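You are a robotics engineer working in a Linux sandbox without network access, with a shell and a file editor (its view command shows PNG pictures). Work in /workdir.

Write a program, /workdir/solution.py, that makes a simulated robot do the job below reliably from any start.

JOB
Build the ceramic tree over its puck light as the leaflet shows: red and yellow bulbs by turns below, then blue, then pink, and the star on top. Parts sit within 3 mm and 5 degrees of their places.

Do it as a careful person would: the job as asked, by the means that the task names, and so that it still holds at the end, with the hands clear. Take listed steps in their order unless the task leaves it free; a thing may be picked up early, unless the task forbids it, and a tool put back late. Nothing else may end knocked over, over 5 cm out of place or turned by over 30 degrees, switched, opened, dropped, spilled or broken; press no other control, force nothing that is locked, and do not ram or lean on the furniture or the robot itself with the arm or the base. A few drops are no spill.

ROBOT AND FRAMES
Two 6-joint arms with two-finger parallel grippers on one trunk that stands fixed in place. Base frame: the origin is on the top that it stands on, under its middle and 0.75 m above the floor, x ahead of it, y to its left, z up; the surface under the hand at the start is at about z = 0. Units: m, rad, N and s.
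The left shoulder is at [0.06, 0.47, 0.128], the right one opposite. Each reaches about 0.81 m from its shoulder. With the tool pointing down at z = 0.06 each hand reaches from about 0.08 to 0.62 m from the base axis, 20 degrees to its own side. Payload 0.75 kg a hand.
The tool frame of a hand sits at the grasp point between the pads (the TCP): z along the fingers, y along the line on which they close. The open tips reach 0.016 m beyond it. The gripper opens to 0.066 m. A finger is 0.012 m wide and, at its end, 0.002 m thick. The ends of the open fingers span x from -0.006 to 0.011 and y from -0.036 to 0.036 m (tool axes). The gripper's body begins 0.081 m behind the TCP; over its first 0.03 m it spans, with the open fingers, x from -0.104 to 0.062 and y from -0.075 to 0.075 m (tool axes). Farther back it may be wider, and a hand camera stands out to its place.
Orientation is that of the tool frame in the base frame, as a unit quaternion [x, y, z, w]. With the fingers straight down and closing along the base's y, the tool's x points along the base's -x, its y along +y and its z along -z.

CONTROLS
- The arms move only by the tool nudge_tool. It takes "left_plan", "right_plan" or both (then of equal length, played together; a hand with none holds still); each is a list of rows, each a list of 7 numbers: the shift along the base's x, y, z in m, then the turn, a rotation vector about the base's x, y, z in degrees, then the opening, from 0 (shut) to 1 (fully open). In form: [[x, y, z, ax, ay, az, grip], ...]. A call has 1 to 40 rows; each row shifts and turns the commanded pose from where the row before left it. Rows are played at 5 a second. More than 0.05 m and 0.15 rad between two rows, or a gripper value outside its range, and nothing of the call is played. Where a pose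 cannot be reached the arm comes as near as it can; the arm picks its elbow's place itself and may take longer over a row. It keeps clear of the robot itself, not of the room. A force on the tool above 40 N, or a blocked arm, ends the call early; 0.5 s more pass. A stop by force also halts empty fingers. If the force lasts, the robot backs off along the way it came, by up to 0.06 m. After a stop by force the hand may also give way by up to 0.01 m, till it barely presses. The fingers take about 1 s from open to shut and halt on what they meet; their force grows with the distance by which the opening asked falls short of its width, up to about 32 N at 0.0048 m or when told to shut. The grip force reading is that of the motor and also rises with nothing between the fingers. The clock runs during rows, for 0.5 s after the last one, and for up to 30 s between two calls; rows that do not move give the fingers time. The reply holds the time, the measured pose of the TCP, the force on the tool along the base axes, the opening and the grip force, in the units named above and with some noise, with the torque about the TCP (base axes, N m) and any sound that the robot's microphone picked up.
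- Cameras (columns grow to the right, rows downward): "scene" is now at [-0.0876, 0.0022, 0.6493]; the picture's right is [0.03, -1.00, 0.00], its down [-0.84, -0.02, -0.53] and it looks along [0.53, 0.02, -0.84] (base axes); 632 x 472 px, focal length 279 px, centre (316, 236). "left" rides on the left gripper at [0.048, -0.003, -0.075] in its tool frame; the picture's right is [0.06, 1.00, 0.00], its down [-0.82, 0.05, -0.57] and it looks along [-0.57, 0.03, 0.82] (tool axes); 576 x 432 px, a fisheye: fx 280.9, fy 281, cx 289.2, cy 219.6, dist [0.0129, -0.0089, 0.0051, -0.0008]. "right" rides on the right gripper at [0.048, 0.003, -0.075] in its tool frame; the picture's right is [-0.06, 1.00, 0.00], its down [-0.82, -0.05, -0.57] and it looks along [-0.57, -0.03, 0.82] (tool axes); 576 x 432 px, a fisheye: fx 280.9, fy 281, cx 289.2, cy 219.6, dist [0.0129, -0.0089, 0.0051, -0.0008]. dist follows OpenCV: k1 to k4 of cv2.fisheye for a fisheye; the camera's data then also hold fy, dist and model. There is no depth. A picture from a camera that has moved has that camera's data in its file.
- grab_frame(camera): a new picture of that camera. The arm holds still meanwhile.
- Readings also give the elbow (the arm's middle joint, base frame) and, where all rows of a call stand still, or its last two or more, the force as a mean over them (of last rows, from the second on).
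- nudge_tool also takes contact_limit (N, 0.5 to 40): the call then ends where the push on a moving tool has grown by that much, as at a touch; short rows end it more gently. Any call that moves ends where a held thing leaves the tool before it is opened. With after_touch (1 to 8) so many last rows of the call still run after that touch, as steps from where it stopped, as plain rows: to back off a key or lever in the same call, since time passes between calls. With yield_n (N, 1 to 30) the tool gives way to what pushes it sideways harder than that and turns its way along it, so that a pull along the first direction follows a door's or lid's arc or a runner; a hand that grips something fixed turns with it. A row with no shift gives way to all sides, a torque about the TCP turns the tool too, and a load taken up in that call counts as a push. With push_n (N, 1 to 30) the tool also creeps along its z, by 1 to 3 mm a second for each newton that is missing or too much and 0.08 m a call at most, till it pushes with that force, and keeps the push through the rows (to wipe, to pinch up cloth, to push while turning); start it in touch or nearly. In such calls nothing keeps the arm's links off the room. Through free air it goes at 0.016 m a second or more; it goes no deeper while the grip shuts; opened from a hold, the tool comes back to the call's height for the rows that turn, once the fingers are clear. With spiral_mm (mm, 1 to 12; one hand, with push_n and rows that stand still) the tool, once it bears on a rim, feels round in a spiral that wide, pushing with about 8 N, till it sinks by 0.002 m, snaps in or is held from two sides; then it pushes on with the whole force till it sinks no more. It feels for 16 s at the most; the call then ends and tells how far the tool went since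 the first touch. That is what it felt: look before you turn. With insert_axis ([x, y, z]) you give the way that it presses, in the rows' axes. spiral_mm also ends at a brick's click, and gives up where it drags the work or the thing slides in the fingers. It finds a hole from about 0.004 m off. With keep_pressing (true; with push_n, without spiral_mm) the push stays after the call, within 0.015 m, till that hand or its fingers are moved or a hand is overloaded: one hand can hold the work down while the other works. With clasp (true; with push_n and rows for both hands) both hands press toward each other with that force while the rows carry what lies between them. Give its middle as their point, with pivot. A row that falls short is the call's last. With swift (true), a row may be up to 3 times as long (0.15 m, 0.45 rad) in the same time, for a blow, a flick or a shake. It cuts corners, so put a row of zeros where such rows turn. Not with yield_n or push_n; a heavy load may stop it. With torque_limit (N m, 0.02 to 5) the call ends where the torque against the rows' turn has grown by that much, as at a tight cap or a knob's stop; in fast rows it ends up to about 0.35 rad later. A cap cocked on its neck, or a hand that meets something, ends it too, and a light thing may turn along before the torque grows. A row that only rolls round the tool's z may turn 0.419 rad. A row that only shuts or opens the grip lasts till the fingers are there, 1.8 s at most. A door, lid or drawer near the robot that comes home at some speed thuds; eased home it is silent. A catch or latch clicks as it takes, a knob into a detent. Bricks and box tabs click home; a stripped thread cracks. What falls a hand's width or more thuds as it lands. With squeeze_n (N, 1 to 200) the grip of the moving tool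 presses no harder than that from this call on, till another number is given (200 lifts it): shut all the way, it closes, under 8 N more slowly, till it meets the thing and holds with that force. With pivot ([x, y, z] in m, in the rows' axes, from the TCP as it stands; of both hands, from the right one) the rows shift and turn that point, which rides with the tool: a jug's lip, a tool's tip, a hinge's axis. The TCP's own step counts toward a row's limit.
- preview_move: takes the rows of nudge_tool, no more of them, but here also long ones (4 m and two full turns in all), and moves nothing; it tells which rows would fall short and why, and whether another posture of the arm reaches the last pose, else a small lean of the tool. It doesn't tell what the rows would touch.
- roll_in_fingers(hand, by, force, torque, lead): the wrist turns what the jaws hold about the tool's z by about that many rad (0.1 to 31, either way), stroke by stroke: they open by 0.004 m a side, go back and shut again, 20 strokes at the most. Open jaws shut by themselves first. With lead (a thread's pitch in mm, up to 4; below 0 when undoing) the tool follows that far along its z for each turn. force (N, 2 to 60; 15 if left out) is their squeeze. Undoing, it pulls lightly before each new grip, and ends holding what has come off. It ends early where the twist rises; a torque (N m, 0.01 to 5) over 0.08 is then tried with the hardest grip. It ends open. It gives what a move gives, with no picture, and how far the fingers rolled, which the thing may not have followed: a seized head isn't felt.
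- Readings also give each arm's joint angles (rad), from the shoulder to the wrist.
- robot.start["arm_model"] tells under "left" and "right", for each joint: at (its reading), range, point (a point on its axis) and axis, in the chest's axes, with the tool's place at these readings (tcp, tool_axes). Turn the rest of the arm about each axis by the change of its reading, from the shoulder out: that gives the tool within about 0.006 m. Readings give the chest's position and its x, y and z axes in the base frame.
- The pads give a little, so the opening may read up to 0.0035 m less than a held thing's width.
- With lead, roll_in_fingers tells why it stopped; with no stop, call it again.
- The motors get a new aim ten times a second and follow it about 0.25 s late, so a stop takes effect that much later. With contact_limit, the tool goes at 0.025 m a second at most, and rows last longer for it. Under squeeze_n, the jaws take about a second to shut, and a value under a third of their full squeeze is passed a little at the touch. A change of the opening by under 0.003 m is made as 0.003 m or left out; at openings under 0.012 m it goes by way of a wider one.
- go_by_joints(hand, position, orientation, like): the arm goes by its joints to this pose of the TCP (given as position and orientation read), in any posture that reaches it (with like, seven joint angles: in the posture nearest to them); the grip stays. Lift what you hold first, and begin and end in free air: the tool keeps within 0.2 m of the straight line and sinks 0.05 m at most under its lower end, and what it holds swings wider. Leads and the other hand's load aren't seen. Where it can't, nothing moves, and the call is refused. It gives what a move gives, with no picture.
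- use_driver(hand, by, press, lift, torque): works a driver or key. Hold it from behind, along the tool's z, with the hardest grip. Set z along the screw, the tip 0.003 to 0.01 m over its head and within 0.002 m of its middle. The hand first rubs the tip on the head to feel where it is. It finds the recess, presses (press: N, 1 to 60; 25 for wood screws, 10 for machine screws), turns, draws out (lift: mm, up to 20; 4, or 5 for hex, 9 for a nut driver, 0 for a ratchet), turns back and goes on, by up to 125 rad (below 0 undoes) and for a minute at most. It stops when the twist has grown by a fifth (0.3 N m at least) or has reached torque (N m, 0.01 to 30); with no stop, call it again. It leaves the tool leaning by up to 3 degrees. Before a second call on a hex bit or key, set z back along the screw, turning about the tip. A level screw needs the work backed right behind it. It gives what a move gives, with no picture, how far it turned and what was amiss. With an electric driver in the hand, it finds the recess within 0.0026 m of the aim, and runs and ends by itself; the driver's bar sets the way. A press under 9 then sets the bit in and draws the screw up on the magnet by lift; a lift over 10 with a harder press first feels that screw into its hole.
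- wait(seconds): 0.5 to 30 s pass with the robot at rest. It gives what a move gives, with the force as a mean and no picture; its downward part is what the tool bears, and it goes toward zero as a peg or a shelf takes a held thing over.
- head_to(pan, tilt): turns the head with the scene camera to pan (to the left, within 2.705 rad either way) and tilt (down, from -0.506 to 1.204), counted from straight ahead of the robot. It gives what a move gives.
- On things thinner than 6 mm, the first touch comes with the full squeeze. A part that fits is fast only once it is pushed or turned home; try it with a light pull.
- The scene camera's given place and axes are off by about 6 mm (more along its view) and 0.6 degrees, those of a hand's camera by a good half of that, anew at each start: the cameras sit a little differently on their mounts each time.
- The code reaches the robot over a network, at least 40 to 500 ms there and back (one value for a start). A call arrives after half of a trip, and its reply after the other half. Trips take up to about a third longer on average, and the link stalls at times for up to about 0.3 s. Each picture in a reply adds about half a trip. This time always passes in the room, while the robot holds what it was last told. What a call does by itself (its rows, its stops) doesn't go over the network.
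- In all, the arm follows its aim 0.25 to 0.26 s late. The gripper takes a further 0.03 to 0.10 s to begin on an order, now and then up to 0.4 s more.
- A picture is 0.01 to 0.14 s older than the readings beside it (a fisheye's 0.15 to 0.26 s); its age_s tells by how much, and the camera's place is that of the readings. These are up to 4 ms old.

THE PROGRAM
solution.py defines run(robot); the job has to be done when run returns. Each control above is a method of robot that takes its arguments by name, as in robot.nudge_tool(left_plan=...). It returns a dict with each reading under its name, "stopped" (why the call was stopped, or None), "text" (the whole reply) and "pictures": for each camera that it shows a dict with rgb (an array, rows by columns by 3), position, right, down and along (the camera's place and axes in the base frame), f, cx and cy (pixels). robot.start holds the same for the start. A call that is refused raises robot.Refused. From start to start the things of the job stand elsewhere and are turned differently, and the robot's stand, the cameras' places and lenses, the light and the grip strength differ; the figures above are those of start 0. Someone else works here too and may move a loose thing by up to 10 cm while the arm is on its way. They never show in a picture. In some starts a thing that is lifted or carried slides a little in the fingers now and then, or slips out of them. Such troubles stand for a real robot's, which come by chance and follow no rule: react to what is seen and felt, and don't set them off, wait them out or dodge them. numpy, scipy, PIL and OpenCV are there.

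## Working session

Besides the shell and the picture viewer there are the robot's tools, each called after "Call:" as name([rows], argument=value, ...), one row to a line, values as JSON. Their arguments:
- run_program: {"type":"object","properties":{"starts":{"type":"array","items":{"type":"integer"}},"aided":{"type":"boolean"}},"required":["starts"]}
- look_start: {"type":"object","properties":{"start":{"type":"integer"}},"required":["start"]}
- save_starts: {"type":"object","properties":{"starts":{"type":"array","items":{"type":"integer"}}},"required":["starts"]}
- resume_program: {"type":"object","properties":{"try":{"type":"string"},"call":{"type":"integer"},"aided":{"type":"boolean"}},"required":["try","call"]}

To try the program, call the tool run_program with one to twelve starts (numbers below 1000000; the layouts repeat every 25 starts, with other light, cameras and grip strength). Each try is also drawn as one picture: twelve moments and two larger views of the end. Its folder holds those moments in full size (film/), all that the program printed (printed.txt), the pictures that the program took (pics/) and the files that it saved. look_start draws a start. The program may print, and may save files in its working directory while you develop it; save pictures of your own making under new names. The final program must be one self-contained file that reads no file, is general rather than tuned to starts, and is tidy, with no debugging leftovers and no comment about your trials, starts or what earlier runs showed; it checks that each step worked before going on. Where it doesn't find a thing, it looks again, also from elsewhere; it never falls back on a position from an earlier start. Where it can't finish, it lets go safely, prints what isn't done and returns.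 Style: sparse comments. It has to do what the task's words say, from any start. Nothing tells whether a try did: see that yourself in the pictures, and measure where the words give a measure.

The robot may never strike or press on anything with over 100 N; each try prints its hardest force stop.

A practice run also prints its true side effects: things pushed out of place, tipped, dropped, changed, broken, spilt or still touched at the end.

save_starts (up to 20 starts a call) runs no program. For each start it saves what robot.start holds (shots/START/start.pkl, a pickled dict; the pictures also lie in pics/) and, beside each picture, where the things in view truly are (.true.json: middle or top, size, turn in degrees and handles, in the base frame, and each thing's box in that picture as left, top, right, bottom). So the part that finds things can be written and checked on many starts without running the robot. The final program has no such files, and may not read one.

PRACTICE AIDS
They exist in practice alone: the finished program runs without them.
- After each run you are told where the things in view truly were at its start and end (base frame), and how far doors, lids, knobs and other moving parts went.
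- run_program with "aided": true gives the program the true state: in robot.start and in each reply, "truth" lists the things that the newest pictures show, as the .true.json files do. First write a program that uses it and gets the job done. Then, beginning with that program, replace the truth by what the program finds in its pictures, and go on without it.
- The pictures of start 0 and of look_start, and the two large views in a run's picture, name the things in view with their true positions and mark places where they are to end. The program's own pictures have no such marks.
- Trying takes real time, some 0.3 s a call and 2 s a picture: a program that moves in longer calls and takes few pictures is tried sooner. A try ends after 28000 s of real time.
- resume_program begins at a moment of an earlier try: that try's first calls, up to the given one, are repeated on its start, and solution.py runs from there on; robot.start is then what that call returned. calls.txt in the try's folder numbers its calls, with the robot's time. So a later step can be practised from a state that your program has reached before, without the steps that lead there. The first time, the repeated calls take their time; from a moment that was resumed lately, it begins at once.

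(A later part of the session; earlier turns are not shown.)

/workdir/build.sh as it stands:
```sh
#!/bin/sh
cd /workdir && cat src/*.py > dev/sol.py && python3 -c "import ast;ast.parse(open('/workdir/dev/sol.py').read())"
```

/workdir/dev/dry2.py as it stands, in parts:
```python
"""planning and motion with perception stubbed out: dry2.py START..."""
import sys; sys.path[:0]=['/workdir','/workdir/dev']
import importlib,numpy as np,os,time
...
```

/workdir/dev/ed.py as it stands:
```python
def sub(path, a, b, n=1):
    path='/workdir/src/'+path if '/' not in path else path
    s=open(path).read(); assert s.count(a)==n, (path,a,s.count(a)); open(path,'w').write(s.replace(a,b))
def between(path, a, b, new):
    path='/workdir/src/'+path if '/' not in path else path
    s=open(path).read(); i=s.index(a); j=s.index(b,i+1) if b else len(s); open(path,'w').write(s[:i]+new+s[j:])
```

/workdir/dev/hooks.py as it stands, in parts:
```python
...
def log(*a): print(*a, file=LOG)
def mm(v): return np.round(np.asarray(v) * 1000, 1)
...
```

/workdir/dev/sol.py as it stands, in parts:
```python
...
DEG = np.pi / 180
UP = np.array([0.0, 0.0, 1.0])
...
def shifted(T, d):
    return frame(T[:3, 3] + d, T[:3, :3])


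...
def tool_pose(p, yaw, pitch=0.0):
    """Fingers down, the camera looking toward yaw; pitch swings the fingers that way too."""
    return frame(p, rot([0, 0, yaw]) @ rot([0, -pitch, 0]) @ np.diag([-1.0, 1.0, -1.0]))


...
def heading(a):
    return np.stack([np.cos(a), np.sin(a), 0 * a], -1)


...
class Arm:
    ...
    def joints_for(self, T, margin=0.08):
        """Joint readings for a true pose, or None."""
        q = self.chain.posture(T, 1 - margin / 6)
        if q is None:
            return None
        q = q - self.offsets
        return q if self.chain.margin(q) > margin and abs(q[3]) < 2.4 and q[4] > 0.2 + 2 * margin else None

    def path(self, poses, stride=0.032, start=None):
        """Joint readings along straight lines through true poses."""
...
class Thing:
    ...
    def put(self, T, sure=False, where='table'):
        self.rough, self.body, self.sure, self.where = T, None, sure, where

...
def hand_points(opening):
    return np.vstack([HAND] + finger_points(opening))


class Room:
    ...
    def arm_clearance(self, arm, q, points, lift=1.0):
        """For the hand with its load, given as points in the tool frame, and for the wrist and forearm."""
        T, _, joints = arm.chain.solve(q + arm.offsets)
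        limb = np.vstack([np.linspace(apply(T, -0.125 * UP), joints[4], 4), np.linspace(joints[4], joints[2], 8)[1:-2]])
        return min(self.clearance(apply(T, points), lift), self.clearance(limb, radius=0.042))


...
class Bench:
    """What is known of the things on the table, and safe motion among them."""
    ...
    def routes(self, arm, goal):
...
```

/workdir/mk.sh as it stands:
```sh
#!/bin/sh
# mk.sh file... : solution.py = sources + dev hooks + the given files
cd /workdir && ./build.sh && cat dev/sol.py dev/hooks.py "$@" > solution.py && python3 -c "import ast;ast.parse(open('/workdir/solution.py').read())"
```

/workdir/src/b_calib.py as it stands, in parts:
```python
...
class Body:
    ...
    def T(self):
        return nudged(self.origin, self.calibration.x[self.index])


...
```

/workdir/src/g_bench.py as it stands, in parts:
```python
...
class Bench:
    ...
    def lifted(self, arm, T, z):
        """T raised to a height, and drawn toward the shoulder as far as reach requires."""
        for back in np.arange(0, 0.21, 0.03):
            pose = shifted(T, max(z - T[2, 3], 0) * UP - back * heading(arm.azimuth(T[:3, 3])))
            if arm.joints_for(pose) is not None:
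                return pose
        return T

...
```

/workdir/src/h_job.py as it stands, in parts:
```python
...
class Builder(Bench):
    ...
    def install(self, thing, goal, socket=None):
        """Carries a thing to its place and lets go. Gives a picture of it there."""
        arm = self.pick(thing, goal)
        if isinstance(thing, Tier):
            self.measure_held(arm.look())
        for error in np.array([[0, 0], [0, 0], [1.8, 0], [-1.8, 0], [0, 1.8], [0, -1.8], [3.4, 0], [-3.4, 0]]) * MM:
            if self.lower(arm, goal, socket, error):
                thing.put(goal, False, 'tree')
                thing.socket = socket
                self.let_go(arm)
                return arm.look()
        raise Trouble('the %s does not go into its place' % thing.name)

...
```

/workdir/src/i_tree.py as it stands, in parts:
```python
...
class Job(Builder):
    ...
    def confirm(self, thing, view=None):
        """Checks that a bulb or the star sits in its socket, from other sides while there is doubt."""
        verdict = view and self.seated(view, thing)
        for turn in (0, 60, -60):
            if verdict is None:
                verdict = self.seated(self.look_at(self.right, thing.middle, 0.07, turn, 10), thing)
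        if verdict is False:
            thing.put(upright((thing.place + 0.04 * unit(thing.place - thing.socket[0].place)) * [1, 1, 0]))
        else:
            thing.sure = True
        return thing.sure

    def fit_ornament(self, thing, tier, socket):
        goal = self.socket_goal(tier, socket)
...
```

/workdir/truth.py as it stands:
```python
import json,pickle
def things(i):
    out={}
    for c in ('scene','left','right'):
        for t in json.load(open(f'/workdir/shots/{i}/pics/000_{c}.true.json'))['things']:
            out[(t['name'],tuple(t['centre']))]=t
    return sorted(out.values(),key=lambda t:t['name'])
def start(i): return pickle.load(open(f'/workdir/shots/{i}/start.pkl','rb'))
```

```bash
cd /workdir; python3 - <<'EOF'
import sys; sys.path.insert(0,'/workdir/dev')
from ed import *
sub('h_job.py',"thing.put(goal, False, 'tree')","thing.put(goal, bool(socket), 'tree')")
sub('i_tree.py',"""        else:
            thing.sure = True
        return thing.sure
""","""        return verdict is not False
""")
EOF
./mk.sh dev/full.py; cd dev; python3 dry2.py 3 2>&1 | tail; D=$(ls -dt /tmp/d[0-9]* | head -1); grep -n -B22 -A40 TROUBLE $D/log.txt | cut -c1-170
```

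```text
== start 3
fit_bulb 146.9 Trouble: the right arm has no clear way.
The tree is built.
costly red:4.73/48
sim 665 s, cpu 26 s, views 97
84-   move travel l [340.4 451.7 299.2] err [ 0.2  0.4 -0.8 -0.   0.   0. ] w 54.6 F [ 0.5 -1.   0.6] 123.3  
85-   move travel r [302.  -56.7 198.2] err [-0.1  0.5  1.1  0.2 -0.2  0. ] w 66.0 F [-0.6 -0.7 -0.3] 127.0  
86- view 23 look_at/fit_tier right 127.0
87-   move travel r [313.2 -56.3 197.6] err [-0.  -0.1  0.5  0.1 -0.1 -0. ] w 66.0 F [-0.6 -0.7 -0.3] 130.1  
88- view 24 look_at/fit_tier right 130.1
89-   move travel r [297.5 -47.5 199.8] err [ 0.1 -0.5  2.7  0.4 -0.2 -0. ] w 66.0 F [-0.6 -0.7 -0.3] 135.2  
90- view 25 look_at/fit_tier right 135.2
91-STEP fit_bulbs [] 135.2
92-STEP fit_bulb ['large tier'] 135.2
93-  plan ('red bulb', np.float64(4.73), 'right', 48)
94-  plan ('red bulb', np.float64(4.78), 'right', 48)
95-  plan ('red bulb', np.float64(5.52), 'right', 48)
96-  plan ('red bulb', np.float64(4.73), 'right', 48)
97-  plan ('red bulb', np.float64(4.73), 'right', 48)
98-   move travel r [ 166.1 -324.7   53.6] err [ 0.4  0.7  0.1  0.2 -0.1  0.1] w 28.2 F [-0.6 -0.7 -0.3] 138.5  
99- view 26 approach/pick right 138.5
100-   move settle r [ 165.7 -325.5   44.1] err [ 0.  -0.1 -0.5 -0.2 -0.1  0.1] w 28.2 F [-0.6 -0.7 -0.3] 140.0  
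101-   move pick r [ 165.8 -325.7   22.3] err [ 0.1 -0.3 -0.2 -0.1 -0.  -0. ] w 28.2 F [-0.6 -0.7 -0.3] 141.7  
102-   move settle r [ 165.6 -325.5   18.5] err [-0.1 -0.1 -0.1 -0.  -0.   0. ] w 28.2 F [-0.6 -0.7 -0.3] 143.0  
103-   move grip r [ 165.6 -325.5   18.5] err [0. 0. 0. 0. 0. 0.] w 42.6 F [-0.6 -0.7 -0.3] 143.9  
104-   move pick r [ 165.6 -324.6   31.5] err [-0.   0.9  0.9  0.3  0.  -0. ] w 12.2 F [-0.6 -0.7 -0.3] 145.4  
105-   move pick r [ 165.7 -324.6   54.6] err [-0.   0.8  1.1  0.3  0.  -0. ] w 12.2 F [-0.6 -0.7 -0.3] 146.9  
106:TROUBLE the right arm has no clear way
107-   move grip r [ 165.7 -324.6   54.6] err [0. 0. 0. 0. 0. 0.] w 12.2 F [-0.6 -0.7 -0.3] 147.8  
108-   move travel r [ 149.9 -137.5   64.3] err [-0.1  0.1  0.6 -0.  -0.1  0.1] w 12.2 F [-0.6 -0.7 -0.3] 153.5  
109-   move set_down r [ 149.9 -137.9   25.5] err [-0.1 -0.3 -0.1 -0.1 -0.  -0. ] w 12.2 F [-0.6 -0.7 -0.3] 156.2  
110-   move grip r [ 149.9 -137.9   25.5] err [0. 0. 0. 0. 0. 0.] w 24.2 F [-0.6 -0.7 -0.3] 157.3  
111-   move let_go r [ 150.1 -137.6   62.5] err [ 0.2  0.4  2.   0.3 -0.1  0. ] w 24.2 F [-0.6 -0.7 -0.3] 159.6  
112-STEP fit_bulb ['large tier'] 159.6
113-   move travel r [ 153.2 -138.4  107.3] err [ 0.   0.1  1.3  0.2 -0.  -0.1] w 66.0 F [-0.6 -0.7 -0.3] 162.3  
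114- view 27 look_at/inspect right 162.3
115-  plan ('red bulb', np.float64(0.18), 'right', 0)
116-  plan ('red bulb', np.float64(0.17), 'right', 0)
117-  plan ('red bulb', np.float64(0.17), 'right', 0)
118-  plan ('red bulb', np.float64(0.18), 'right', 0)
119-   move travel r [ 223.9 -146.8   65.2] err [ 0.2  0.3 -0.8 -0.1  0.   0. ] w 28.2 F [-0.6 -0.7 -0.3] 164.0  
120- view 28 approach/pick right 164.0
121-   move settle r [ 223.4 -147.4   56.4] err [-0.2 -0.3 -0.6 -0.1  0.   0. ] w 28.2 F [-0.6 -0.7 -0.3] 165.5  
122-   move pick r [ 223.5 -147.2   34.8] err [-0.2 -0.1 -0.2 -0.   0.   0. ] w 28.2 F [-0.6 -0.7 -0.3] 167.2  
123-   move settle r [ 223.5 -147.1   30.9] err [-0.1 -0.  -0.1 -0.  -0.   0. ] w 28.2 F [-0.6 -0.7 -0.3] 168.5  
124-   move grip r [ 223.5 -147.1   30.9] err [0. 0. 0. 0. 0. 0.] w 12.2 F [-0.6 -0.7 -0.3] 169.4  
125-   move pick r [ 223.9 -146.4   45.1] err [ 0.3  0.7  2.1  0.3 -0.2  0. ] w 12.2 F [-0.6 -0.7 -0.3] 170.9  
126-   move pick r [ 223.8 -146.5   68.1] err [ 0.2  0.6  2.1  0.3 -0.2  0. ] w 12.2 F [-0.6 -0.7 -0.3] 172.4  
127-   move travel r [264.8  24.8  99.1] err [-0.4  0.   0.3  0.  -0.1  0.1] w 12.2 F [-0.6 -0.7 -0.3] 176.3  
128- view 29 lower/install right 176.3
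129-   move lower r [267.   22.   85.8] err [ 0.3 -0.1  0.   0.  -0.  -0. ] w 12.2 F [-0.6 -0.7 -0.3] 178.2  
130-   move sink r [266.6  22.1  70.9] err [-0.  -0.   0.1  0.  -0.  -0. ] w 12.2 F [-0.6 -0.7 -0.3] 180.5  
131-  SINK red bulb True [-0.  -0.   0.1  0.  -0.  -0. ]
132-   move grip r [266.6  22.1  70.9] err [0. 0. 0. 0. 0. 0.] w 24.2 F [-0.6 -0.7 -0.3] 181.6  
133-   move let_go r [266.7  22.3 109. ] err [ 0.   0.2  3.1  0.3 -0.2 -0. ] w 24.2 F [-0.6 -0.7 -0.3] 183.9  
134- view 30 install/fit_ornament right 183.9
135-STEP fit_bulb ['large tier'] 183.9
136-  plan ('yellow bulb', np.float64(0.83), 'right', 0)
137-  plan ('yellow bulb', np.float64(0.57), 'right', 10)
138-  plan ('yellow bulb', np.float64(0.64), 'right', 10)
139-  plan ('yellow bulb', np.float64(0.83), 'right', 0)
140-   move travel r [423.3 -50.3  64.9] err [ 0.3 -0.3 -1.1 -0.   0.1 -0.1] w 28.2 F [-0.6 -0.7 -0.3] 190.0  
141- view 31 approach/pick right 190.0
142-   move settle r [422.6 -50.1  56.3] err [-0.4 -0.1 -0.7 -0.1  0.1  0. ] w 28.2 F [-0.6 -0.7 -0.3] 191.3  
143-   move pick r [422.9 -50.1  34.7] err [-0.1 -0.1 -0.3 -0.   0.   0. ] w 28.2 F [-0.6 -0.7 -0.3] 193.0  
144-   move settle r [423.  -50.1  30.9] err [ 0.  -0.1 -0.1 -0.   0.  -0. ] w 28.2 F [-0.6 -0.7 -0.3] 194.3  
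145-   move grip r [423.  -50.1  30.9] err [0. 0. 0. 0. 0. 0.] w 12.2 F [-0.6 -0.7 -0.3] 195.2  
146-   move pick r [423.4 -49.6  46. ] err [ 0.4  0.4  3.   0.2 -0.2  0. ] w 12.2 F [-0.6 -0.7 -0.3] 196.7  
```

```bash
cd /workdir; cat > dev/dbg_travel.py <<'EOF'

_travel = Bench.travel
def travel(self, arm, goal, opening=None):
    try: _travel(self, arm, goal, opening)
    except OutOfReach as e:
        room = self.room(); points = np.vstack([hand_points(max(arm.opening, opening or 0)), arm.load])
        log('DBG from', np.degrees(arm.q), 'goal', mm(goal[:3, 3]), goal[:3, 2].round(2), None if arm.joints_for(goal, 0.02) is None else np.degrees(arm.joints_for(goal, 0.02)))
        for route in self.routes(arm, goal):
            try: path = [arm.q] + arm.path(route, 0.015)
            except Trouble as t: log('DBG unreachable', [arm.joints_for(T, 0.02) is not None for T in route]); continue
            gaps = np.array([room.arm_clearance(arm, q, points) for q in path]); log('DBG', [int(T[2, 3] * 1000) for T in route], (gaps * 1000).round().astype(int).tolist())
        raise
Bench.travel = travel
EOF
./mk.sh dev/full.py dev/dbg_travel.py; cd dev; python3 dry2.py 3 2>&1 | tail; D=$(ls -dt /tmp/d[0-9]* | head -1); grep DBG $D/log.txt | cut -c1-330
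```

```text
== start 3
fit_bulb 146.9 Trouble: the right arm has no clear way.
The tree is built.
costly red:4.73/48
sim 665 s, cpu 26 s, views 97
DBG from [101.8 -31.9 166.7 -54.6  54.6 120.6] goal [256.3  25.6  94. ] [ 0.7 -0.3 -0.7] [ 83.8  48.8  51.5 -45.3  96.2 -70.2]
DBG [94] [13, 20, 27, 27, 28, 28, 29, 30, 29, 30, 26, 18, 17, 20, 21, 20, 15, 7, 1, 0, -3, -3, 1, 6, 11, 18]
DBG [94, 94, 94] [13, 12, 12, 9, 9, 29, 47, 60, 59, 59, 58, 58, 55, 52, 44, 38, 37, 37, 31, 30, 23, 15, 8, 4, 2, 2, 3, 7, 12, 18, 18, 18]
DBG [94, 94, 94, 94] [13, 12, 12, 9, 9, 30, 51, 56, 54, 53, 52, 51, 51, 52, 52, 41, 33, 30, 30, 35, 32, 26, 18, 12, 7, 4, 2, 3, 7, 12, 18, 18, 18]
DBG [124, 124, 94] [13, 12, 12, 9, 2, -5, -5, 15, 37, 58, 78, 84, 82, 81, 77, 75, 71, 68, 66, 60, 57, 50, 41, 34, 27, 22, 19, 19, 21, 25, 31, 38, 38, 29, 18]
DBG [124, 124, 124, 94] [13, 12, 12, 9, 2, -5, -5, 14, 35, 56, 74, 81, 79, 79, 75, 73, 73, 67, 62, 60, 60, 56, 53, 45, 37, 30, 25, 21, 20, 21, 25, 30, 38, 38, 29, 18]
DBG [154, 154, 94] [13, 12, 11, 10, 3, -4, -9, -13, -13, 5, 25, 45, 65, 85, 105, 124, 136, 130, 119, 109, 98, 88, 78, 69, 50, 43, 38, 40, 37, 37, 39, 44, 50, 56, 56, 47, 38, 29, 18]
DBG [154, 154, 154, 94] [13, 12, 11, 10, 3, -4, -9, -13, -13, 5, 25, 45, 64, 81, 95, 107, 117, 115, 115, 106, 97, 91, 86, 80, 71, 63, 55, 48, 44, 40, 38, 40, 44, 49, 56, 56, 47, 38, 29, 18]
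DBG [194, 194, 94] [13, 12, 11, 11, 4, -1, -6, -10, -13, -16, -18, -18, -1, 17, 36, 55, 74, 93, 112, 131, 150, 119, 134, 123, 112, 102, 93, 50, 43, 38, 69, 67, 67, 68, 71, 75, 81, 81, 71, 64, 54, 46, 37, 28, 18]
DBG [194, 194, 194, 94] [13, 12, 11, 11, 4, -1, -6, -10, -13, -16, -18, -18, -1, 18, 38, 56, 73, 88, 101, 111, 120, 120, 139, 135, 125, 115, 104, 95, 86, 79, 73, 69, 67, 66, 67, 70, 75, 81, 81, 71, 64, 54, 46, 37, 28, 18]
DBG [244, 244, 94] [13, 12, 11, 10, 4, -1, -6, -9, -12, -14, -15, -17, -17, -18, -18, -2, 15, 33, 51, 69, 88, 107, 126, 145, 112, 182, 201, 219, 221, 54, 45, 38, 35, 218, 218, 218, 218, 218, 218, 205, 191, 81, 71, 62, 55, 48, 41, 34, 26, 18]
DBG [244, 244, 244, 94] [13, 12, 11, 10, 4, -1, -6, -9, -12, -14, -15, -17, -17, -18, -18, -2, 16, 35, 53, 70, 85, 98, 109, 118, 118, 135, 152, 170, 189, 207, 217, 216, 216, 216, 216, 216, 216, 217, 217, 218, 218, 218, 205, 191, 81, 71, 62, 55, 48, 41, 34, 26, 18]
DBG [294, 294, 94] [13, 12, 11, 10, 3, -2, -6, -8, -11, -12, -13, -14, -14, -14, -14, -14, -13, -13, 2, 17, 34, 50, 67, 85, 103, 121, 139, 110, 98, 193, 211, 230, 248, 45, 37, 32, 30, 32, 56, 57, 57, 59, 61, 226, 211, 197, 83, 72, 62, 54, 47, 40, 33, 26, 18]
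DBG [294, 294, 294, 94] [13, 12, 11, 10, 3, -2, -6, -8, -11, -12, -13, -14, -14, -14, -14, -14, -13, -13, 2, 20, 38, 56, 72, 87, 100, 112, 121, 121, 136, 152, 168, 185, 201, 218, 235, 252, 266, 266, 266, 266, 267, 59, 58, 57, 57, 59, 61, 226, 211, 197, 83, 72, 62, 54, 47, 40, 33, 26, 18]
DBG [354, 354, 94] [13, 12, 11, 10, 3, -2, -5, -8, -10, -11, -12, -12, -12, -12, -11, -10, -9, -7, -6, -4, -1, -1, 11, 23, 36, 50, 64, 78, 93, 107, 122, 137, 153, 96, 86, 78, 71, 64, 59, 44, 35, 28, 24, 21, 21, 21, 22, 23, 25, 26, 29, 31, 51, 53, 56, 59, 63, 63, 54, 48, 42, 35, 30, 24, 18]
DBG [354, 354, 354, 94] [13, 12, 11, 10, 3, -2, -5, -8, -10, -11, -12, -12, -12, -12, -11, -10, -9, -7, -6, -4, -1, -1, 13, 30, 48, 66, 82, 97, 110, 122, 132, 132, 144, 157, 170, 183, 196, 210, 223, 236, 249, 261, 65, 59, 54, 40, 30, 21, 21, 21, 22, 23, 25, 26, 29, 31, 51, 53, 56, 59, 63, 63, 54, 48, 42, 35, 30, 24, 18]
```

```bash
cd /workdir; python3 - <<'EOF'
import sys; sys.path.insert(0,'/workdir/dev')
from ed import *
between('g_bench.py',"    def lifted(self","    def travel(self",'''    def lifted(self, arm, T, z, outward=0.0):
        """T raised to a height and shifted outward, but drawn toward the shoulder as far as reach requires."""
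        for back in np.arange(0, 0.21, 0.03) - outward:
            pose = shifted(T, max(z - T[2, 3], 0) * UP - back * heading(arm.azimuth(T[:3, 3])))
            if arm.joints_for(pose) is not None:
                return pose
        return T

    def routes(self, arm, goal):
        start = arm.T
        yield [goal]
        top = max(start[2, 3], goal[2, 3])
        azimuth = (arm.azimuth(start[:3, 3]) + arm.azimuth(goal[:3, 3])) / 2
        for leave, arrive in ((0, 0), (0.05, 0), (0, 0.05)):
            for z in top + np.array([0, 0.03, 0.06, 0.1, 0.15, 0.2, 0.26]):
                up, over = self.lifted(arm, start, z, leave), self.lifted(arm, goal, z, arrive)
                yield [up, over, goal]
                home = tool_pose((arm.chain.shoulder + 0.3 * heading(azimuth)) * [1, 1, 0] + z * UP, azimuth, 15 * DEG)
                yield [up, home, over, goal]

''')
EOF
./mk.sh dev/full.py dev/dbg_travel.py; cd dev; (python3 dry2.py 3 4 5 6 7 8 9 10 11 12 13 > /tmp/dA.txt 2>&1 &  python3 dry2.py 14 15 16 17 18 19 20 21 22 23 24 > /tmp/dB.txt 2>&1; wait); cat /tmp/dA.txt /tmp/dB.txt | cut -c1-220
```

```text
== start 3
The tree is built.
costly red:4.73/48
sim 644 s, cpu 28 s, views 95
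== start 4
The tree is built.
costly yel:2.06/20
sim 656 s, cpu 31 s, views 95
== start 5
The tree is built.
costly pin:7.05/10
sim 636 s, cpu 28 s, views 95
== start 6
The tree is built.
costly 
sim 645 s, cpu 28 s, views 95
== start 7
The tree is built.
costly yel:5.81/90 blu:2.51/54
sim 677 s, cpu 34 s, views 97
== start 8
The tree is built.
costly yel:1.96/20 pin:12.11/35
sim 627 s, cpu 31 s, views 95
== start 9
The tree is built.
costly 
sim 641 s, cpu 31 s, views 95
== start 10
The tree is built.
costly 
sim 631 s, cpu 34 s, views 95
== start 11
The tree is built.
costly blu:1.97/20
sim 628 s, cpu 22 s, views 95
== start 12
The tree is built.
costly 
sim 637 s, cpu 27 s, views 95
== start 13
The tree is built.
costly pin:3.3/10 pin:7.17/10
sim 649 s, cpu 26 s, views 95
Traceback (most recent call last):
  File "/workdir/solution.py", line 2192, in run
    try: _run(robot)
         ~~~~^^^^^^^
  File "/workdir/solution.py", line 2118, in run
    job.attempt(steps[0][1])
    ~~~~~~~~~~~^^^^^^^^^^^^^
  File "/workdir/solution.py", line 2184, in attempt
    _attempt(self, logged)
    ~~~~~~~~^^^^^^^^^^^^^^
  File "/workdir/solution.py", line 2105, in attempt
    self.overview()
    ~~~~~~~~~~~~~^^
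  File "/workdir/dev/dry2.py", line 35, in overview
    c=np.array(x['centre']); b=min([b for b in todo if b.colour in x['name']],key=lambda b:S.norm(b.place-c)); todo.remove(b)
                               ~~~^^^^^^^^^^^^^^^^^^^^^^^^^^^^^^^^^^^^^^^^^^^^^^^^^^^^^^^^^^^^^^^^^^^^^^^^^^^
ValueError: min() iterable argument is empty
== start 14
redo fit_bulb 186.1
The tree is built.
costly 
sim 665 s, cpu 32 s, views 97
== start 15
The tree is built.
costly 
sim 628 s, cpu 28 s, views 95
== start 16
The tree is built.
costly 
sim 630 s, cpu 27 s, views 95
== start 17
The tree is built.
costly pin:3.15/10 pin:7.01/10
sim 615 s, cpu 31 s, views 95
== start 18
The tree is built.
costly pin:3.21/10 pin:7.14/10
sim 637 s, cpu 36 s, views 95
== start 19
The tree is built.
costly red:1.91/20
sim 634 s, cpu 32 s, views 95
== start 20
redo fit_bulb 541.4
The tree is built.
costly pin:2.46/110
sim 674 s, cpu 30 s, views 97
== start 21
redo fit_bulb 246.8
The tree is built.
costly yel:6.75/90
sim 740 s, cpu 42 s, views 101
== start 22
The tree is built.
costly blu:1.72/15
sim 645 s, cpu 29 s, views 95
== start 23
costly 
sim 6 s, cpu 1 s, views 0
== start 24
The tree is built.
costly 
sim 639 s, cpu 24 s, views 95
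```

```bash
cd /workdir; ./mk.sh dev/full.py
```

```text
(no output)
```

Call:
run_program(starts=[2,4,22,19,21,7])

```text
start 2: the program ran to its end; ended at 898 s after 659 calls; force stops 0; side effects: none; picture: runs/016_start2/film.png
truly, at the start (base frame, m): puck light middle [0.212, 0.064, 0.018], turned 48.0 degrees; large tree tier middle [0.394, 0.352, 0.038], turned 15.0 degrees; red peg bulb middle [0.139, -0.33, 0.019], turned 173.0 degrees; yellow peg bulb middle [0.178, -0.324, 0.019], turned -30.0 degrees; red peg bulb middle [0.158, -0.155, 0.019], turned 48.0 degrees; yellow peg bulb middle [0.307, -0.285, 0.026], turned -90.0 degrees; red peg bulb middle [0.265, -0.243, 0.026], turned -90.0 degrees; yellow peg bulb middle [0.4, -0.171, 0.019], turned 147.0 degrees; medium tree tier middle [0.416, 0.129, 0.034], turned 2.0 degrees; blue peg bulb middle [0.211, -0.104, 0.019], turned 72.0 degrees; blue peg bulb middle [0.265, -0.327, 0.026], turned -90.0 degrees; blue peg bulb middle [0.307, -0.327, 0.026], turned -90.0 degrees; blue peg bulb middle [0.265, -0.201, 0.026], turned -90.0 degrees; blue peg bulb middle [0.171, -0.4, 0.019], turned -55.0 degrees; small tree tier middle [0.453, -0.057, 0.034], turned 127.0 degrees; pink peg bulb middle [0.357, -0.231, 0.019], turned -26.0 degrees
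truly, at the end (base frame, m): large tree tier middle [0.31, -0.049, 0.074], turned -30.0 degrees; red peg bulb middle [0.271, -0.119, 0.059], turned -174.0 degrees; yellow peg bulb middle [0.351, -0.118, 0.059], turned 46.0 degrees; red peg bulb middle [0.39, -0.049, 0.059], turned -30.0 degrees; yellow peg bulb middle [0.231, -0.05, 0.059], turned -115.0 degrees; red peg bulb middle [0.27, 0.019, 0.059], turned -24.0 degrees; yellow peg bulb middle [0.35, 0.02, 0.059], turned 175.0 degrees; medium tree tier middle [0.314, -0.045, 0.126], turned -42.0 degrees; blue peg bulb middle [0.349, -0.007, 0.115], turned 48.0 degrees; blue peg bulb middle [0.255, -0.061, 0.115], turned -131.0 degrees; blue peg bulb middle [0.362, -0.073, 0.115], turned -24.0 degrees; blue peg bulb middle [0.283, 0.0, 0.115], turned -6.0 degrees; blue peg bulb middle [0.305, -0.105, 0.115], turned 9.0 degrees; small tree tier middle [0.307, -0.054, 0.174], turned 152.0 degrees; pink peg bulb middle [0.347, -0.047, 0.163], turned 113.0 degrees; pink peg bulb middle [0.294, -0.08, 0.163], turned 41.0 degrees
fit_tier 409.9 Trouble: the medium tier is not where it was.
fit_tier 440.7 Trouble: the left arm was stopped: stopped in row 4 (left hand): the held thing left the tool; the commanded pose is now the measured one.
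The tree is built.

start 4: the program ran to its end; ended at 909 s after 685 calls; force stops 0; side effects: none; picture: runs/016_start4/film.png
truly, at the start (base frame, m): puck light middle [0.084, -0.027, 0.018], turned 31.0 degrees; large tree tier middle [0.28, 0.343, 0.038], turned 113.0 degrees; red peg bulb middle [0.079, -0.262, 0.019], turned -88.0 degrees; yellow peg bulb middle [0.265, -0.369, 0.026], turned -90.0 degrees; red peg bulb middle [0.183, -0.077, 0.019], turned 153.0 degrees; yellow peg bulb middle [0.401, -0.284, 0.019], turned -124.0 degrees; red peg bulb middle [0.265, -0.243, 0.026], turned -90.0 degrees; yellow peg bulb middle [0.333, -0.141, 0.019], turned -59.0 degrees; medium tree tier middle [0.301, 0.132, 0.034], turned -64.0 degrees; blue peg bulb middle [0.079, -0.127, 0.019], turned 176.0 degrees; blue peg bulb middle [0.265, -0.327, 0.026], turned -90.0 degrees; blue peg bulb middle [0.47, -0.26, 0.019], turned 146.0 degrees; blue peg bulb middle [0.239, -0.163, 0.019], turned -106.0 degrees; blue peg bulb middle [0.17, -0.387, 0.006], turned -51.0 degrees; small tree tier middle [0.438, -0.11, 0.034], turned -77.0 degrees; pink peg bulb middle [0.307, -0.243, 0.026], turned -90.0 degrees
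truly, at the end (base frame, m): large tree tier middle [0.31, -0.049, 0.074], turned 91.0 degrees; red peg bulb middle [0.271, -0.118, 0.059], turned -112.0 degrees; yellow peg bulb middle [0.231, -0.05, 0.059], turned -96.0 degrees; red peg bulb middle [0.389, -0.048, 0.059], turned -106.0 degrees; yellow peg bulb middle [0.35, -0.118, 0.059], turned -21.0 degrees; red peg bulb middle [0.269, 0.02, 0.059], turned -8.0 degrees; medium tree tier middle [0.315, -0.045, 0.126], turned -44.0 degrees; blue peg bulb middle [0.302, -0.105, 0.115], turned 168.0 degrees; blue peg bulb middle [0.255, -0.058, 0.115], turned -133.0 degrees; blue peg bulb middle [0.284, 0.001, 0.115], turned -110.0 degrees; blue peg bulb middle [0.35, -0.008, 0.115], turned -149.0 degrees; blue peg bulb middle [0.361, -0.073, 0.115], turned -23.0 degrees; small tree tier middle [0.319, -0.048, 0.174], turned -90.0 degrees; pink peg bulb middle [0.348, -0.047, 0.163], turned 49.0 degrees; pink peg bulb middle [0.294, -0.08, 0.163], turned -75.0 degrees; pink peg bulb middle [0.293, -0.016, 0.163], turned 174.0 degrees
redo fit_bulb 448.9
fit_star 797.4 Trouble: the star cannot be put in place as it is held.
Gave up: the star was not found. Not done: star.

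start 22: the program ran to its end; ended at 726 s after 1924 calls; force stops 0; side effects: none; picture: runs/016_start22/film.png
truly, at the start (base frame, m): puck light middle [0.169, 0.089, 0.018], turned 126.0 degrees; large tree tier middle [0.221, 0.244, 0.038], turned 79.0 degrees; red peg bulb middle [0.069, -0.276, 0.019], turned 5.0 degrees; yellow peg bulb middle [0.265, -0.369, 0.026], turned -90.0 degrees; red peg bulb middle [0.133, -0.065, 0.019], turned -10.0 degrees; yellow peg bulb middle [0.412, -0.179, 0.019], turned 50.0 degrees; red peg bulb middle [0.265, -0.243, 0.026], turned -90.0 degrees; yellow peg bulb middle [0.375, -0.145, 0.019], turned 4.0 degrees; medium tree tier middle [0.427, 0.142, 0.034], turned -84.0 degrees; blue peg bulb middle [0.105, -0.172, 0.019], turned -93.0 degrees; blue peg bulb middle [0.265, -0.327, 0.026], turned -90.0 degrees; blue peg bulb middle [0.442, -0.311, 0.019], turned 112.0 degrees; blue peg bulb middle [0.199, -0.064, 0.019], turned 149.0 degrees; blue peg bulb middle [0.112, -0.365, 0.019], turned -71.0 degrees; small tree tier middle [0.457, -0.064, 0.034], turned 162.0 degrees; pink peg bulb middle [0.36, -0.285, 0.019], turned 139.0 degrees
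truly, at the end (base frame, m): large tree tier middle [0.309, -0.051, 0.074], turned 89.0 degrees; red peg bulb middle [0.389, -0.052, 0.059], turned 91.0 degrees; yellow peg bulb middle [0.348, -0.121, 0.059], turned 30.0 degrees; red peg bulb middle [0.268, -0.119, 0.059], turned -34.0 degrees; yellow peg bulb middle [0.23, -0.05, 0.059], turned 26.0 degrees; red peg bulb middle [0.27, 0.018, 0.059], turned -22.0 degrees; yellow peg bulb middle [0.35, 0.017, 0.059], turned -40.0 degrees; medium tree tier middle [0.314, -0.053, 0.126], turned -114.0 degrees; blue peg bulb middle [0.281, -0.002, 0.115], turned -62.0 degrees; blue peg bulb middle [0.361, -0.074, 0.115], turned 12.0 degrees; blue peg bulb middle [0.255, -0.063, 0.115], turned 106.0 degrees; blue peg bulb middle [0.347, -0.009, 0.115], turned -18.0 degrees; blue peg bulb middle [0.112, -0.365, 0.019], turned -71.0 degrees; small tree tier middle [0.447, 0.032, 0.034], turned 141.0 degrees; pink peg bulb middle [0.36, -0.285, 0.019], turned 139.0 degrees; pink peg bulb middle [0.223, -0.285, 0.026], turned -90.0 degrees
fit_bulb 605.5 Trouble: the blue bulb is not where it was.
fit_bulb 642.0 Trouble: no grasp of the blue bulb lets it be put in place.
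fit_bulb 642.0 Trouble: no grasp of the blue bulb lets it be put in place.
fit_bulb 642.0 Trouble: no grasp of the blue bulb lets it be put in place.
fit_bulb 642.0 Trouble: no grasp of the blue bulb lets it be put in place.
fit_bulb 642.0 Trouble: no grasp of the blue bulb lets it be put in place.
fit_bulb 642.0 Trouble: no grasp of the blue bulb lets it be put in place.
fit_bulb 642.0 Trouble: no grasp of the blue bulb lets it be put in place.
fit_bulb 642.0 Trouble: no grasp of the blue bulb lets it be put in place.
Gave up: a step failed again and again. Not done: bulbs of the medium tier, small tier, bulbs of the small tier, star.

start 19: the program ran to its end; ended at 878 s after 906 calls; force stops 0; side effects: none; picture: runs/016_start19/film.png
truly, at the start (base frame, m): puck light middle [0.112, 0.024, 0.018], turned -38.0 degrees; large tree tier middle [0.188, 0.279, 0.038], turned 87.0 degrees; red peg bulb middle [0.146, -0.307, 0.019], turned 27.0 degrees; yellow peg bulb middle [0.265, -0.369, 0.026], turned -90.0 degrees; red peg bulb middle [0.339, -0.145, 0.019], turned 16.0 degrees; yellow peg bulb middle [0.307, -0.285, 0.026], turned -90.0 degrees; red peg bulb middle [0.265, -0.243, 0.026], turned -90.0 degrees; yellow peg bulb middle [0.307, -0.201, 0.026], turned -90.0 degrees; medium tree tier middle [0.405, 0.141, 0.034], turned -121.0 degrees; blue peg bulb middle [0.168, -0.111, 0.019], turned 132.0 degrees; blue peg bulb middle [0.265, -0.327, 0.026], turned -90.0 degrees; blue peg bulb middle [0.364, -0.312, 0.019], turned 54.0 degrees; blue peg bulb middle [0.265, -0.201, 0.026], turned -90.0 degrees; blue peg bulb middle [0.142, -0.376, 0.019], turned -14.0 degrees; small tree tier middle [0.432, -0.191, 0.034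], turned -118.0 degrees; pink peg bulb middle [0.348, -0.222, 0.019], turned -155.0 degrees
truly, at the end (base frame, m): large tree tier middle [0.311, -0.05, 0.074], turned 80.0 degrees; red peg bulb middle [0.259, -0.11, 0.059], turned 31.0 degrees; yellow peg bulb middle [0.335, -0.147, 0.006], turned 162.0 degrees; red peg bulb middle [0.325, 0.127, 0.006], turned 6.0 degrees; yellow peg bulb middle [0.235, -0.037, 0.006], turned -46.0 degrees; red peg bulb middle [0.388, -0.049, 0.019], turned -127.0 degrees; yellow peg bulb middle [0.362, 0.011, 0.059], turned -62.0 degrees; medium tree tier middle [0.316, -0.051, 0.126], turned -117.0 degrees; blue peg bulb middle [0.351, -0.009, 0.115], turned 105.0 degrees; blue peg bulb middle [0.302, -0.104, 0.115], turned -60.0 degrees; blue peg bulb middle [0.255, -0.057, 0.115], turned 47.0 degrees; blue peg bulb middle [0.285, 0.002, 0.115], turned -24.0 degrees; blue peg bulb middle [0.361, -0.074, 0.115], turned -78.0 degrees; small tree tier middle [0.318, -0.05, 0.174], turned -93.0 degrees; pink peg bulb middle [0.295, -0.017, 0.163], turned 143.0 degrees; pink peg bulb middle [0.291, -0.08, 0.163], turned -79.0 degrees
The tree is built.

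start 21: the program ran to its end; ended at 182 s after 114 calls; force stops 0; side effects: none; picture: runs/016_start21/film.png
truly, at the start (base frame, m): puck light middle [0.124, -0.014, 0.018], turned 13.0 degrees; large tree tier middle [0.403, 0.295, 0.038], turned 163.0 degrees; red peg bulb middle [0.223, -0.327, 0.026], turned -90.0 degrees; yellow peg bulb middle [0.333, -0.419, 0.019], turned 46.0 degrees; red peg bulb middle [0.223, -0.201, 0.026], turned -90.0 degrees; yellow peg bulb middle [0.344, -0.281, 0.006], turned -89.0 degrees; red peg bulb middle [0.265, -0.243, 0.026], turned -90.0 degrees; yellow peg bulb middle [0.295, -0.15, 0.006], turned -179.0 degrees; medium tree tier middle [0.401, 0.103, 0.034], turned -88.0 degrees; blue peg bulb middle [0.103, -0.162, 0.019], turned 153.0 degrees; blue peg bulb middle [0.265, -0.327, 0.026], turned -90.0 degrees; blue peg bulb middle [0.394, -0.263, 0.019], turned 132.0 degrees; blue peg bulb middle [0.264, -0.148, 0.006], turned -178.0 degrees; blue peg bulb middle [0.102, -0.35, 0.019], turned -31.0 degrees; small tree tier middle [0.455, -0.149, 0.034], turned -109.0 degrees; pink peg bulb middle [0.361, -0.183, 0.019], turned -15.0 degrees
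truly, at the end (base frame, m): puck light middle [0.124, -0.014, 0.018], turned 13.0 degrees; large tree tier middle [0.403, 0.295, 0.038], turned 163.0 degrees; red peg bulb middle [0.223, -0.327, 0.026], turned -90.0 degrees; yellow peg bulb middle [0.333, -0.419, 0.019], turned 46.0 degrees; red peg bulb middle [0.223, -0.201, 0.026], turned -90.0 degrees; yellow peg bulb middle [0.344, -0.281, 0.006], turned -89.0 degrees; red peg bulb middle [0.265, -0.243, 0.026], turned -90.0 degrees; yellow peg bulb middle [0.295, -0.15, 0.006], turned -179.0 degrees; medium tree tier middle [0.401, 0.103, 0.034], turned -88.0 degrees; blue peg bulb middle [0.103, -0.162, 0.019], turned 153.0 degrees; blue peg bulb middle [0.265, -0.327, 0.026], turned -90.0 degrees; blue peg bulb middle [0.394, -0.263, 0.019], turned 132.0 degrees; blue peg bulb middle [0.264, -0.148, 0.006], turned -178.0 degrees; blue peg bulb middle [0.102, -0.35, 0.019], turned -31.0 degrees; small tree tier middle [0.455, -0.149, 0.034], turned -109.0 degrees; pink peg bulb middle [0.361, -0.183, 0.019], turned -15.0 degrees
clear_site 120.0 Trouble: the blue bulb is not where it was.
clear_site 128.2 Trouble: the blue bulb is not where it was.
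clear_site 136.3 Trouble: the blue bulb is not where it was.
clear_site 144.4 Trouble: the blue bulb is not where it was.
clear_site 152.5 Trouble: the blue bulb is not where it was.
clear_site 160.5 Trouble: the blue bulb is not where it was.
clear_site 168.6 Trouble: the blue bulb is not where it was.
clear_site 176.6 Trouble: the blue bulb is not where it was.
Gave up: a step failed again and again. Not done: puck light, large tier, bulbs of the large tier, medium tier, bulbs of the medium tier, small tier, bulbs of the small tier, star.

start 7: the program ran to its end; ended at 830 s after 593 calls; force stops 0; side effects: none; picture: runs/016_start7/film.png
truly, at the start (base frame, m): puck light middle [0.164, -0.099, 0.018], turned 7.0 degrees; large tree tier middle [0.181, 0.17, 0.038], turned -125.0 degrees; red peg bulb middle [0.155, -0.317, 0.019], turned 174.0 degrees; yellow peg bulb middle [0.265, -0.369, 0.026], turned -90.0 degrees; red peg bulb middle [0.093, -0.097, 0.019], turned 142.0 degrees; yellow peg bulb middle [0.426, -0.272, 0.019], turned 77.0 degrees; red peg bulb middle [0.265, -0.243, 0.026], turned -90.0 degrees; yellow peg bulb middle [0.336, -0.175, 0.006], turned 89.0 degrees; medium tree tier middle [0.405, 0.202, 0.034], turned 74.0 degrees; blue peg bulb middle [0.139, -0.209, 0.019], turned -94.0 degrees; blue peg bulb middle [0.265, -0.327, 0.026], turned -90.0 degrees; blue peg bulb middle [0.419, -0.334, 0.019], turned 137.0 degrees; blue peg bulb middle [0.265, -0.201, 0.026], turned -90.0 degrees; blue peg bulb middle [0.123, -0.362, 0.006], turned -4.0 degrees; small tree tier middle [0.455, -0.075, 0.034], turned -78.0 degrees; pink peg bulb middle [0.307, -0.243, 0.026], turned -90.0 degrees
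truly, at the end (base frame, m): large tree tier middle [0.311, -0.05, 0.074], turned -90.0 degrees; red peg bulb middle [0.272, 0.019, 0.059], turned 63.0 degrees; yellow peg bulb middle [0.351, -0.119, 0.059], turned 29.0 degrees; red peg bulb middle [0.271, -0.119, 0.059], turned 117.0 degrees; yellow peg bulb middle [0.351, 0.019, 0.059], turned 108.0 degrees; red peg bulb middle [0.391, -0.051, 0.059], turned -150.0 degrees; yellow peg bulb middle [0.232, -0.05, 0.059], turned 141.0 degrees; medium tree tier middle [0.308, -0.045, 0.126], turned 29.0 degrees; blue peg bulb middle [0.283, 0.0, 0.115], turned -46.0 degrees; blue peg bulb middle [0.256, -0.061, 0.115], turned -132.0 degrees; blue peg bulb middle [0.304, -0.106, 0.115], turned -158.0 degrees; blue peg bulb middle [0.349, -0.009, 0.115], turned -97.0 degrees; blue peg bulb middle [0.362, -0.074, 0.115], turned 139.0 degrees; small tree tier middle [0.319, -0.05, 0.174], turned -90.0 degrees; pink peg bulb middle [0.294, -0.019, 0.163], turned 156.0 degrees; pink peg bulb middle [0.293, -0.082, 0.163], turned -135.0 degrees
clear_site 82.0 Trouble: the yellow bulb is not where it was.
redo fit_bulb 435.6
redo fit_tier 653.1
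The tree is built.
```

```bash
cd /workdir; grep -n "STEP\|SINK\|seated\|TROUB\|REDO" runs/016_start19/log.txt | cut -c1-150 | head -90
```

```text
3:STEP calibrate_cameras [] 6.2
4:STEP calibrate ['left'] 6.2
21:STEP measure_base ['left'] 6.2
30:STEP calibrate ['right'] 6.2
48:STEP measure_base ['right'] 51.1
57:STEP survey_rack [] 56.9
67:STEP survey_bulbs [] 69.7
71:STEP clear_site [] 74.9
72:STEP fit_puck [] 74.9
94:  SINK puck light True [-0.5 -0.9  0.7  0.   0.1  0.2]
100:STEP fit_tier ['large tier'] 112.9
126:  SINK large tier True [-0.3  0.6  1.2 -0.1 -0.1 -0.1]
146:STEP fit_bulbs [] 168.2
147:STEP fit_bulb ['large tier'] 168.2
172:  SINK red bulb True [ 0.3 -0.  -0.1 -0.2 -0.1  0.2]
177:  seated ('red bulb', 2, True)
178:STEP fit_bulb ['large tier'] 200.6
202:  SINK yellow bulb True [ 0.5 -0.2  1.6  0.1 -0.   0. ]
207:  seated ('yellow bulb', 5, True)
208:STEP fit_bulb ['large tier'] 230.3
231:  SINK red bulb True [ 0.7  1.3 -2.8  0.4 -0.3 -0. ]
236:  seated ('red bulb', 0, None)
240:  seated ('red bulb', 0, None)
244:  seated ('red bulb', 0, None)
248:  seated ('red bulb', 0, None)
249:STEP fit_bulb ['large tier'] 275.6
272:  SINK yellow bulb True [-1.   0.1 -2.1  0.2  0.1  0. ]
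277:  seated ('yellow bulb', 1, None)
281:  seated ('yellow bulb', 1, None)
285:  seated ('yellow bulb', 1, None)
289:  seated ('yellow bulb', 1, None)
290:STEP fit_bulb ['large tier'] 317.8
311:  SINK red bulb True [ 0.9  0.1 -0.4 -0.   0.1 -0.3]
316:  seated ('red bulb', 4, None)
320:  seated ('red bulb', 4, None)
324:  seated ('red bulb', 4, None)
328:  seated ('red bulb', 4, None)
329:STEP fit_bulb ['large tier'] 357.1
350:  SINK yellow bulb True [-0.5  0.3  0.3  0.1 -0.   0.3]
355:  seated ('yellow bulb', 3, None)
359:  seated ('yellow bulb', 3, None)
363:  seated ('yellow bulb', 3, None)
367:  seated ('yellow bulb', 3, None)
371:  seated ('red bulb', 0, None)
373:  seated ('red bulb', 4, None)
375:  seated ('red bulb', 2, None)
377:  seated ('yellow bulb', 5, None)
379:  seated ('yellow bulb', 1, None)
381:  seated ('yellow bulb', 3, None)
385:  seated ('red bulb', 0, None)
387:  seated ('red bulb', 4, None)
389:  seated ('red bulb', 2, None)
391:  seated ('yellow bulb', 5, None)
393:  seated ('yellow bulb', 1, None)
395:  seated ('yellow bulb', 3, None)
396:STEP fit_tier ['medium tier'] 407.6
421:  SINK medium tier True [-1.3  1.1  1.  -0.7 -0.2  0.1]
441:STEP fit_bulbs [] 459.7
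442:STEP fit_bulb ['medium tier'] 459.7
474:  SINK blue bulb True [ 0.9  0.5 -0.   0.2  0.  -0.1]
479:  seated ('blue bulb', 3, True)
480:STEP fit_bulb ['medium tier'] 562.5
503:  SINK blue bulb True [-0.1  0.4  2.2  0.1 -0.2  0. ]
508:  seated ('blue bulb', 4, True)
509:STEP fit_bulb ['medium tier'] 592.0
531:  SINK blue bulb True [ 0.5  0.3  2.4  0.3 -0.1 -0.1]
536:  seated ('blue bulb', 0, True)
537:STEP fit_bulb ['medium tier'] 620.2
559:  SINK blue bulb True [ 0.1  1.  -0.1 -0.   0.1 -0.1]
564:  seated ('blue bulb', 1, True)
565:STEP fit_bulb ['medium tier'] 651.0
587:  SINK blue bulb True [-0.2  0.2 -0.1 -0.3  0.1  0.2]
592:  seated ('blue bulb', 2, True)
596:  seated ('red bulb', 0, None)
598:  seated ('red bulb', 4, None)
600:  seated ('red bulb', 2, None)
602:  seated ('blue bulb', 1, True)
604:  seated ('blue bulb', 0, True)
606:  seated ('blue bulb', 2, True)
608:  seated ('blue bulb', 4, True)
610:  seated ('blue bulb', 3, True)
612:  seated ('yellow bulb', 5, None)
614:  seated ('yellow bulb', 1, None)
616:  seated ('yellow bulb', 3, None)
620:  seated ('red bulb', 0, None)
622:  seated ('red bulb', 4, None)
624:  seated ('red bulb', 2, None)
626:  seated ('blue bulb', 1, True)
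628:  seated ('blue bulb', 0, True)
630:  seated ('blue bulb', 2, True)
```

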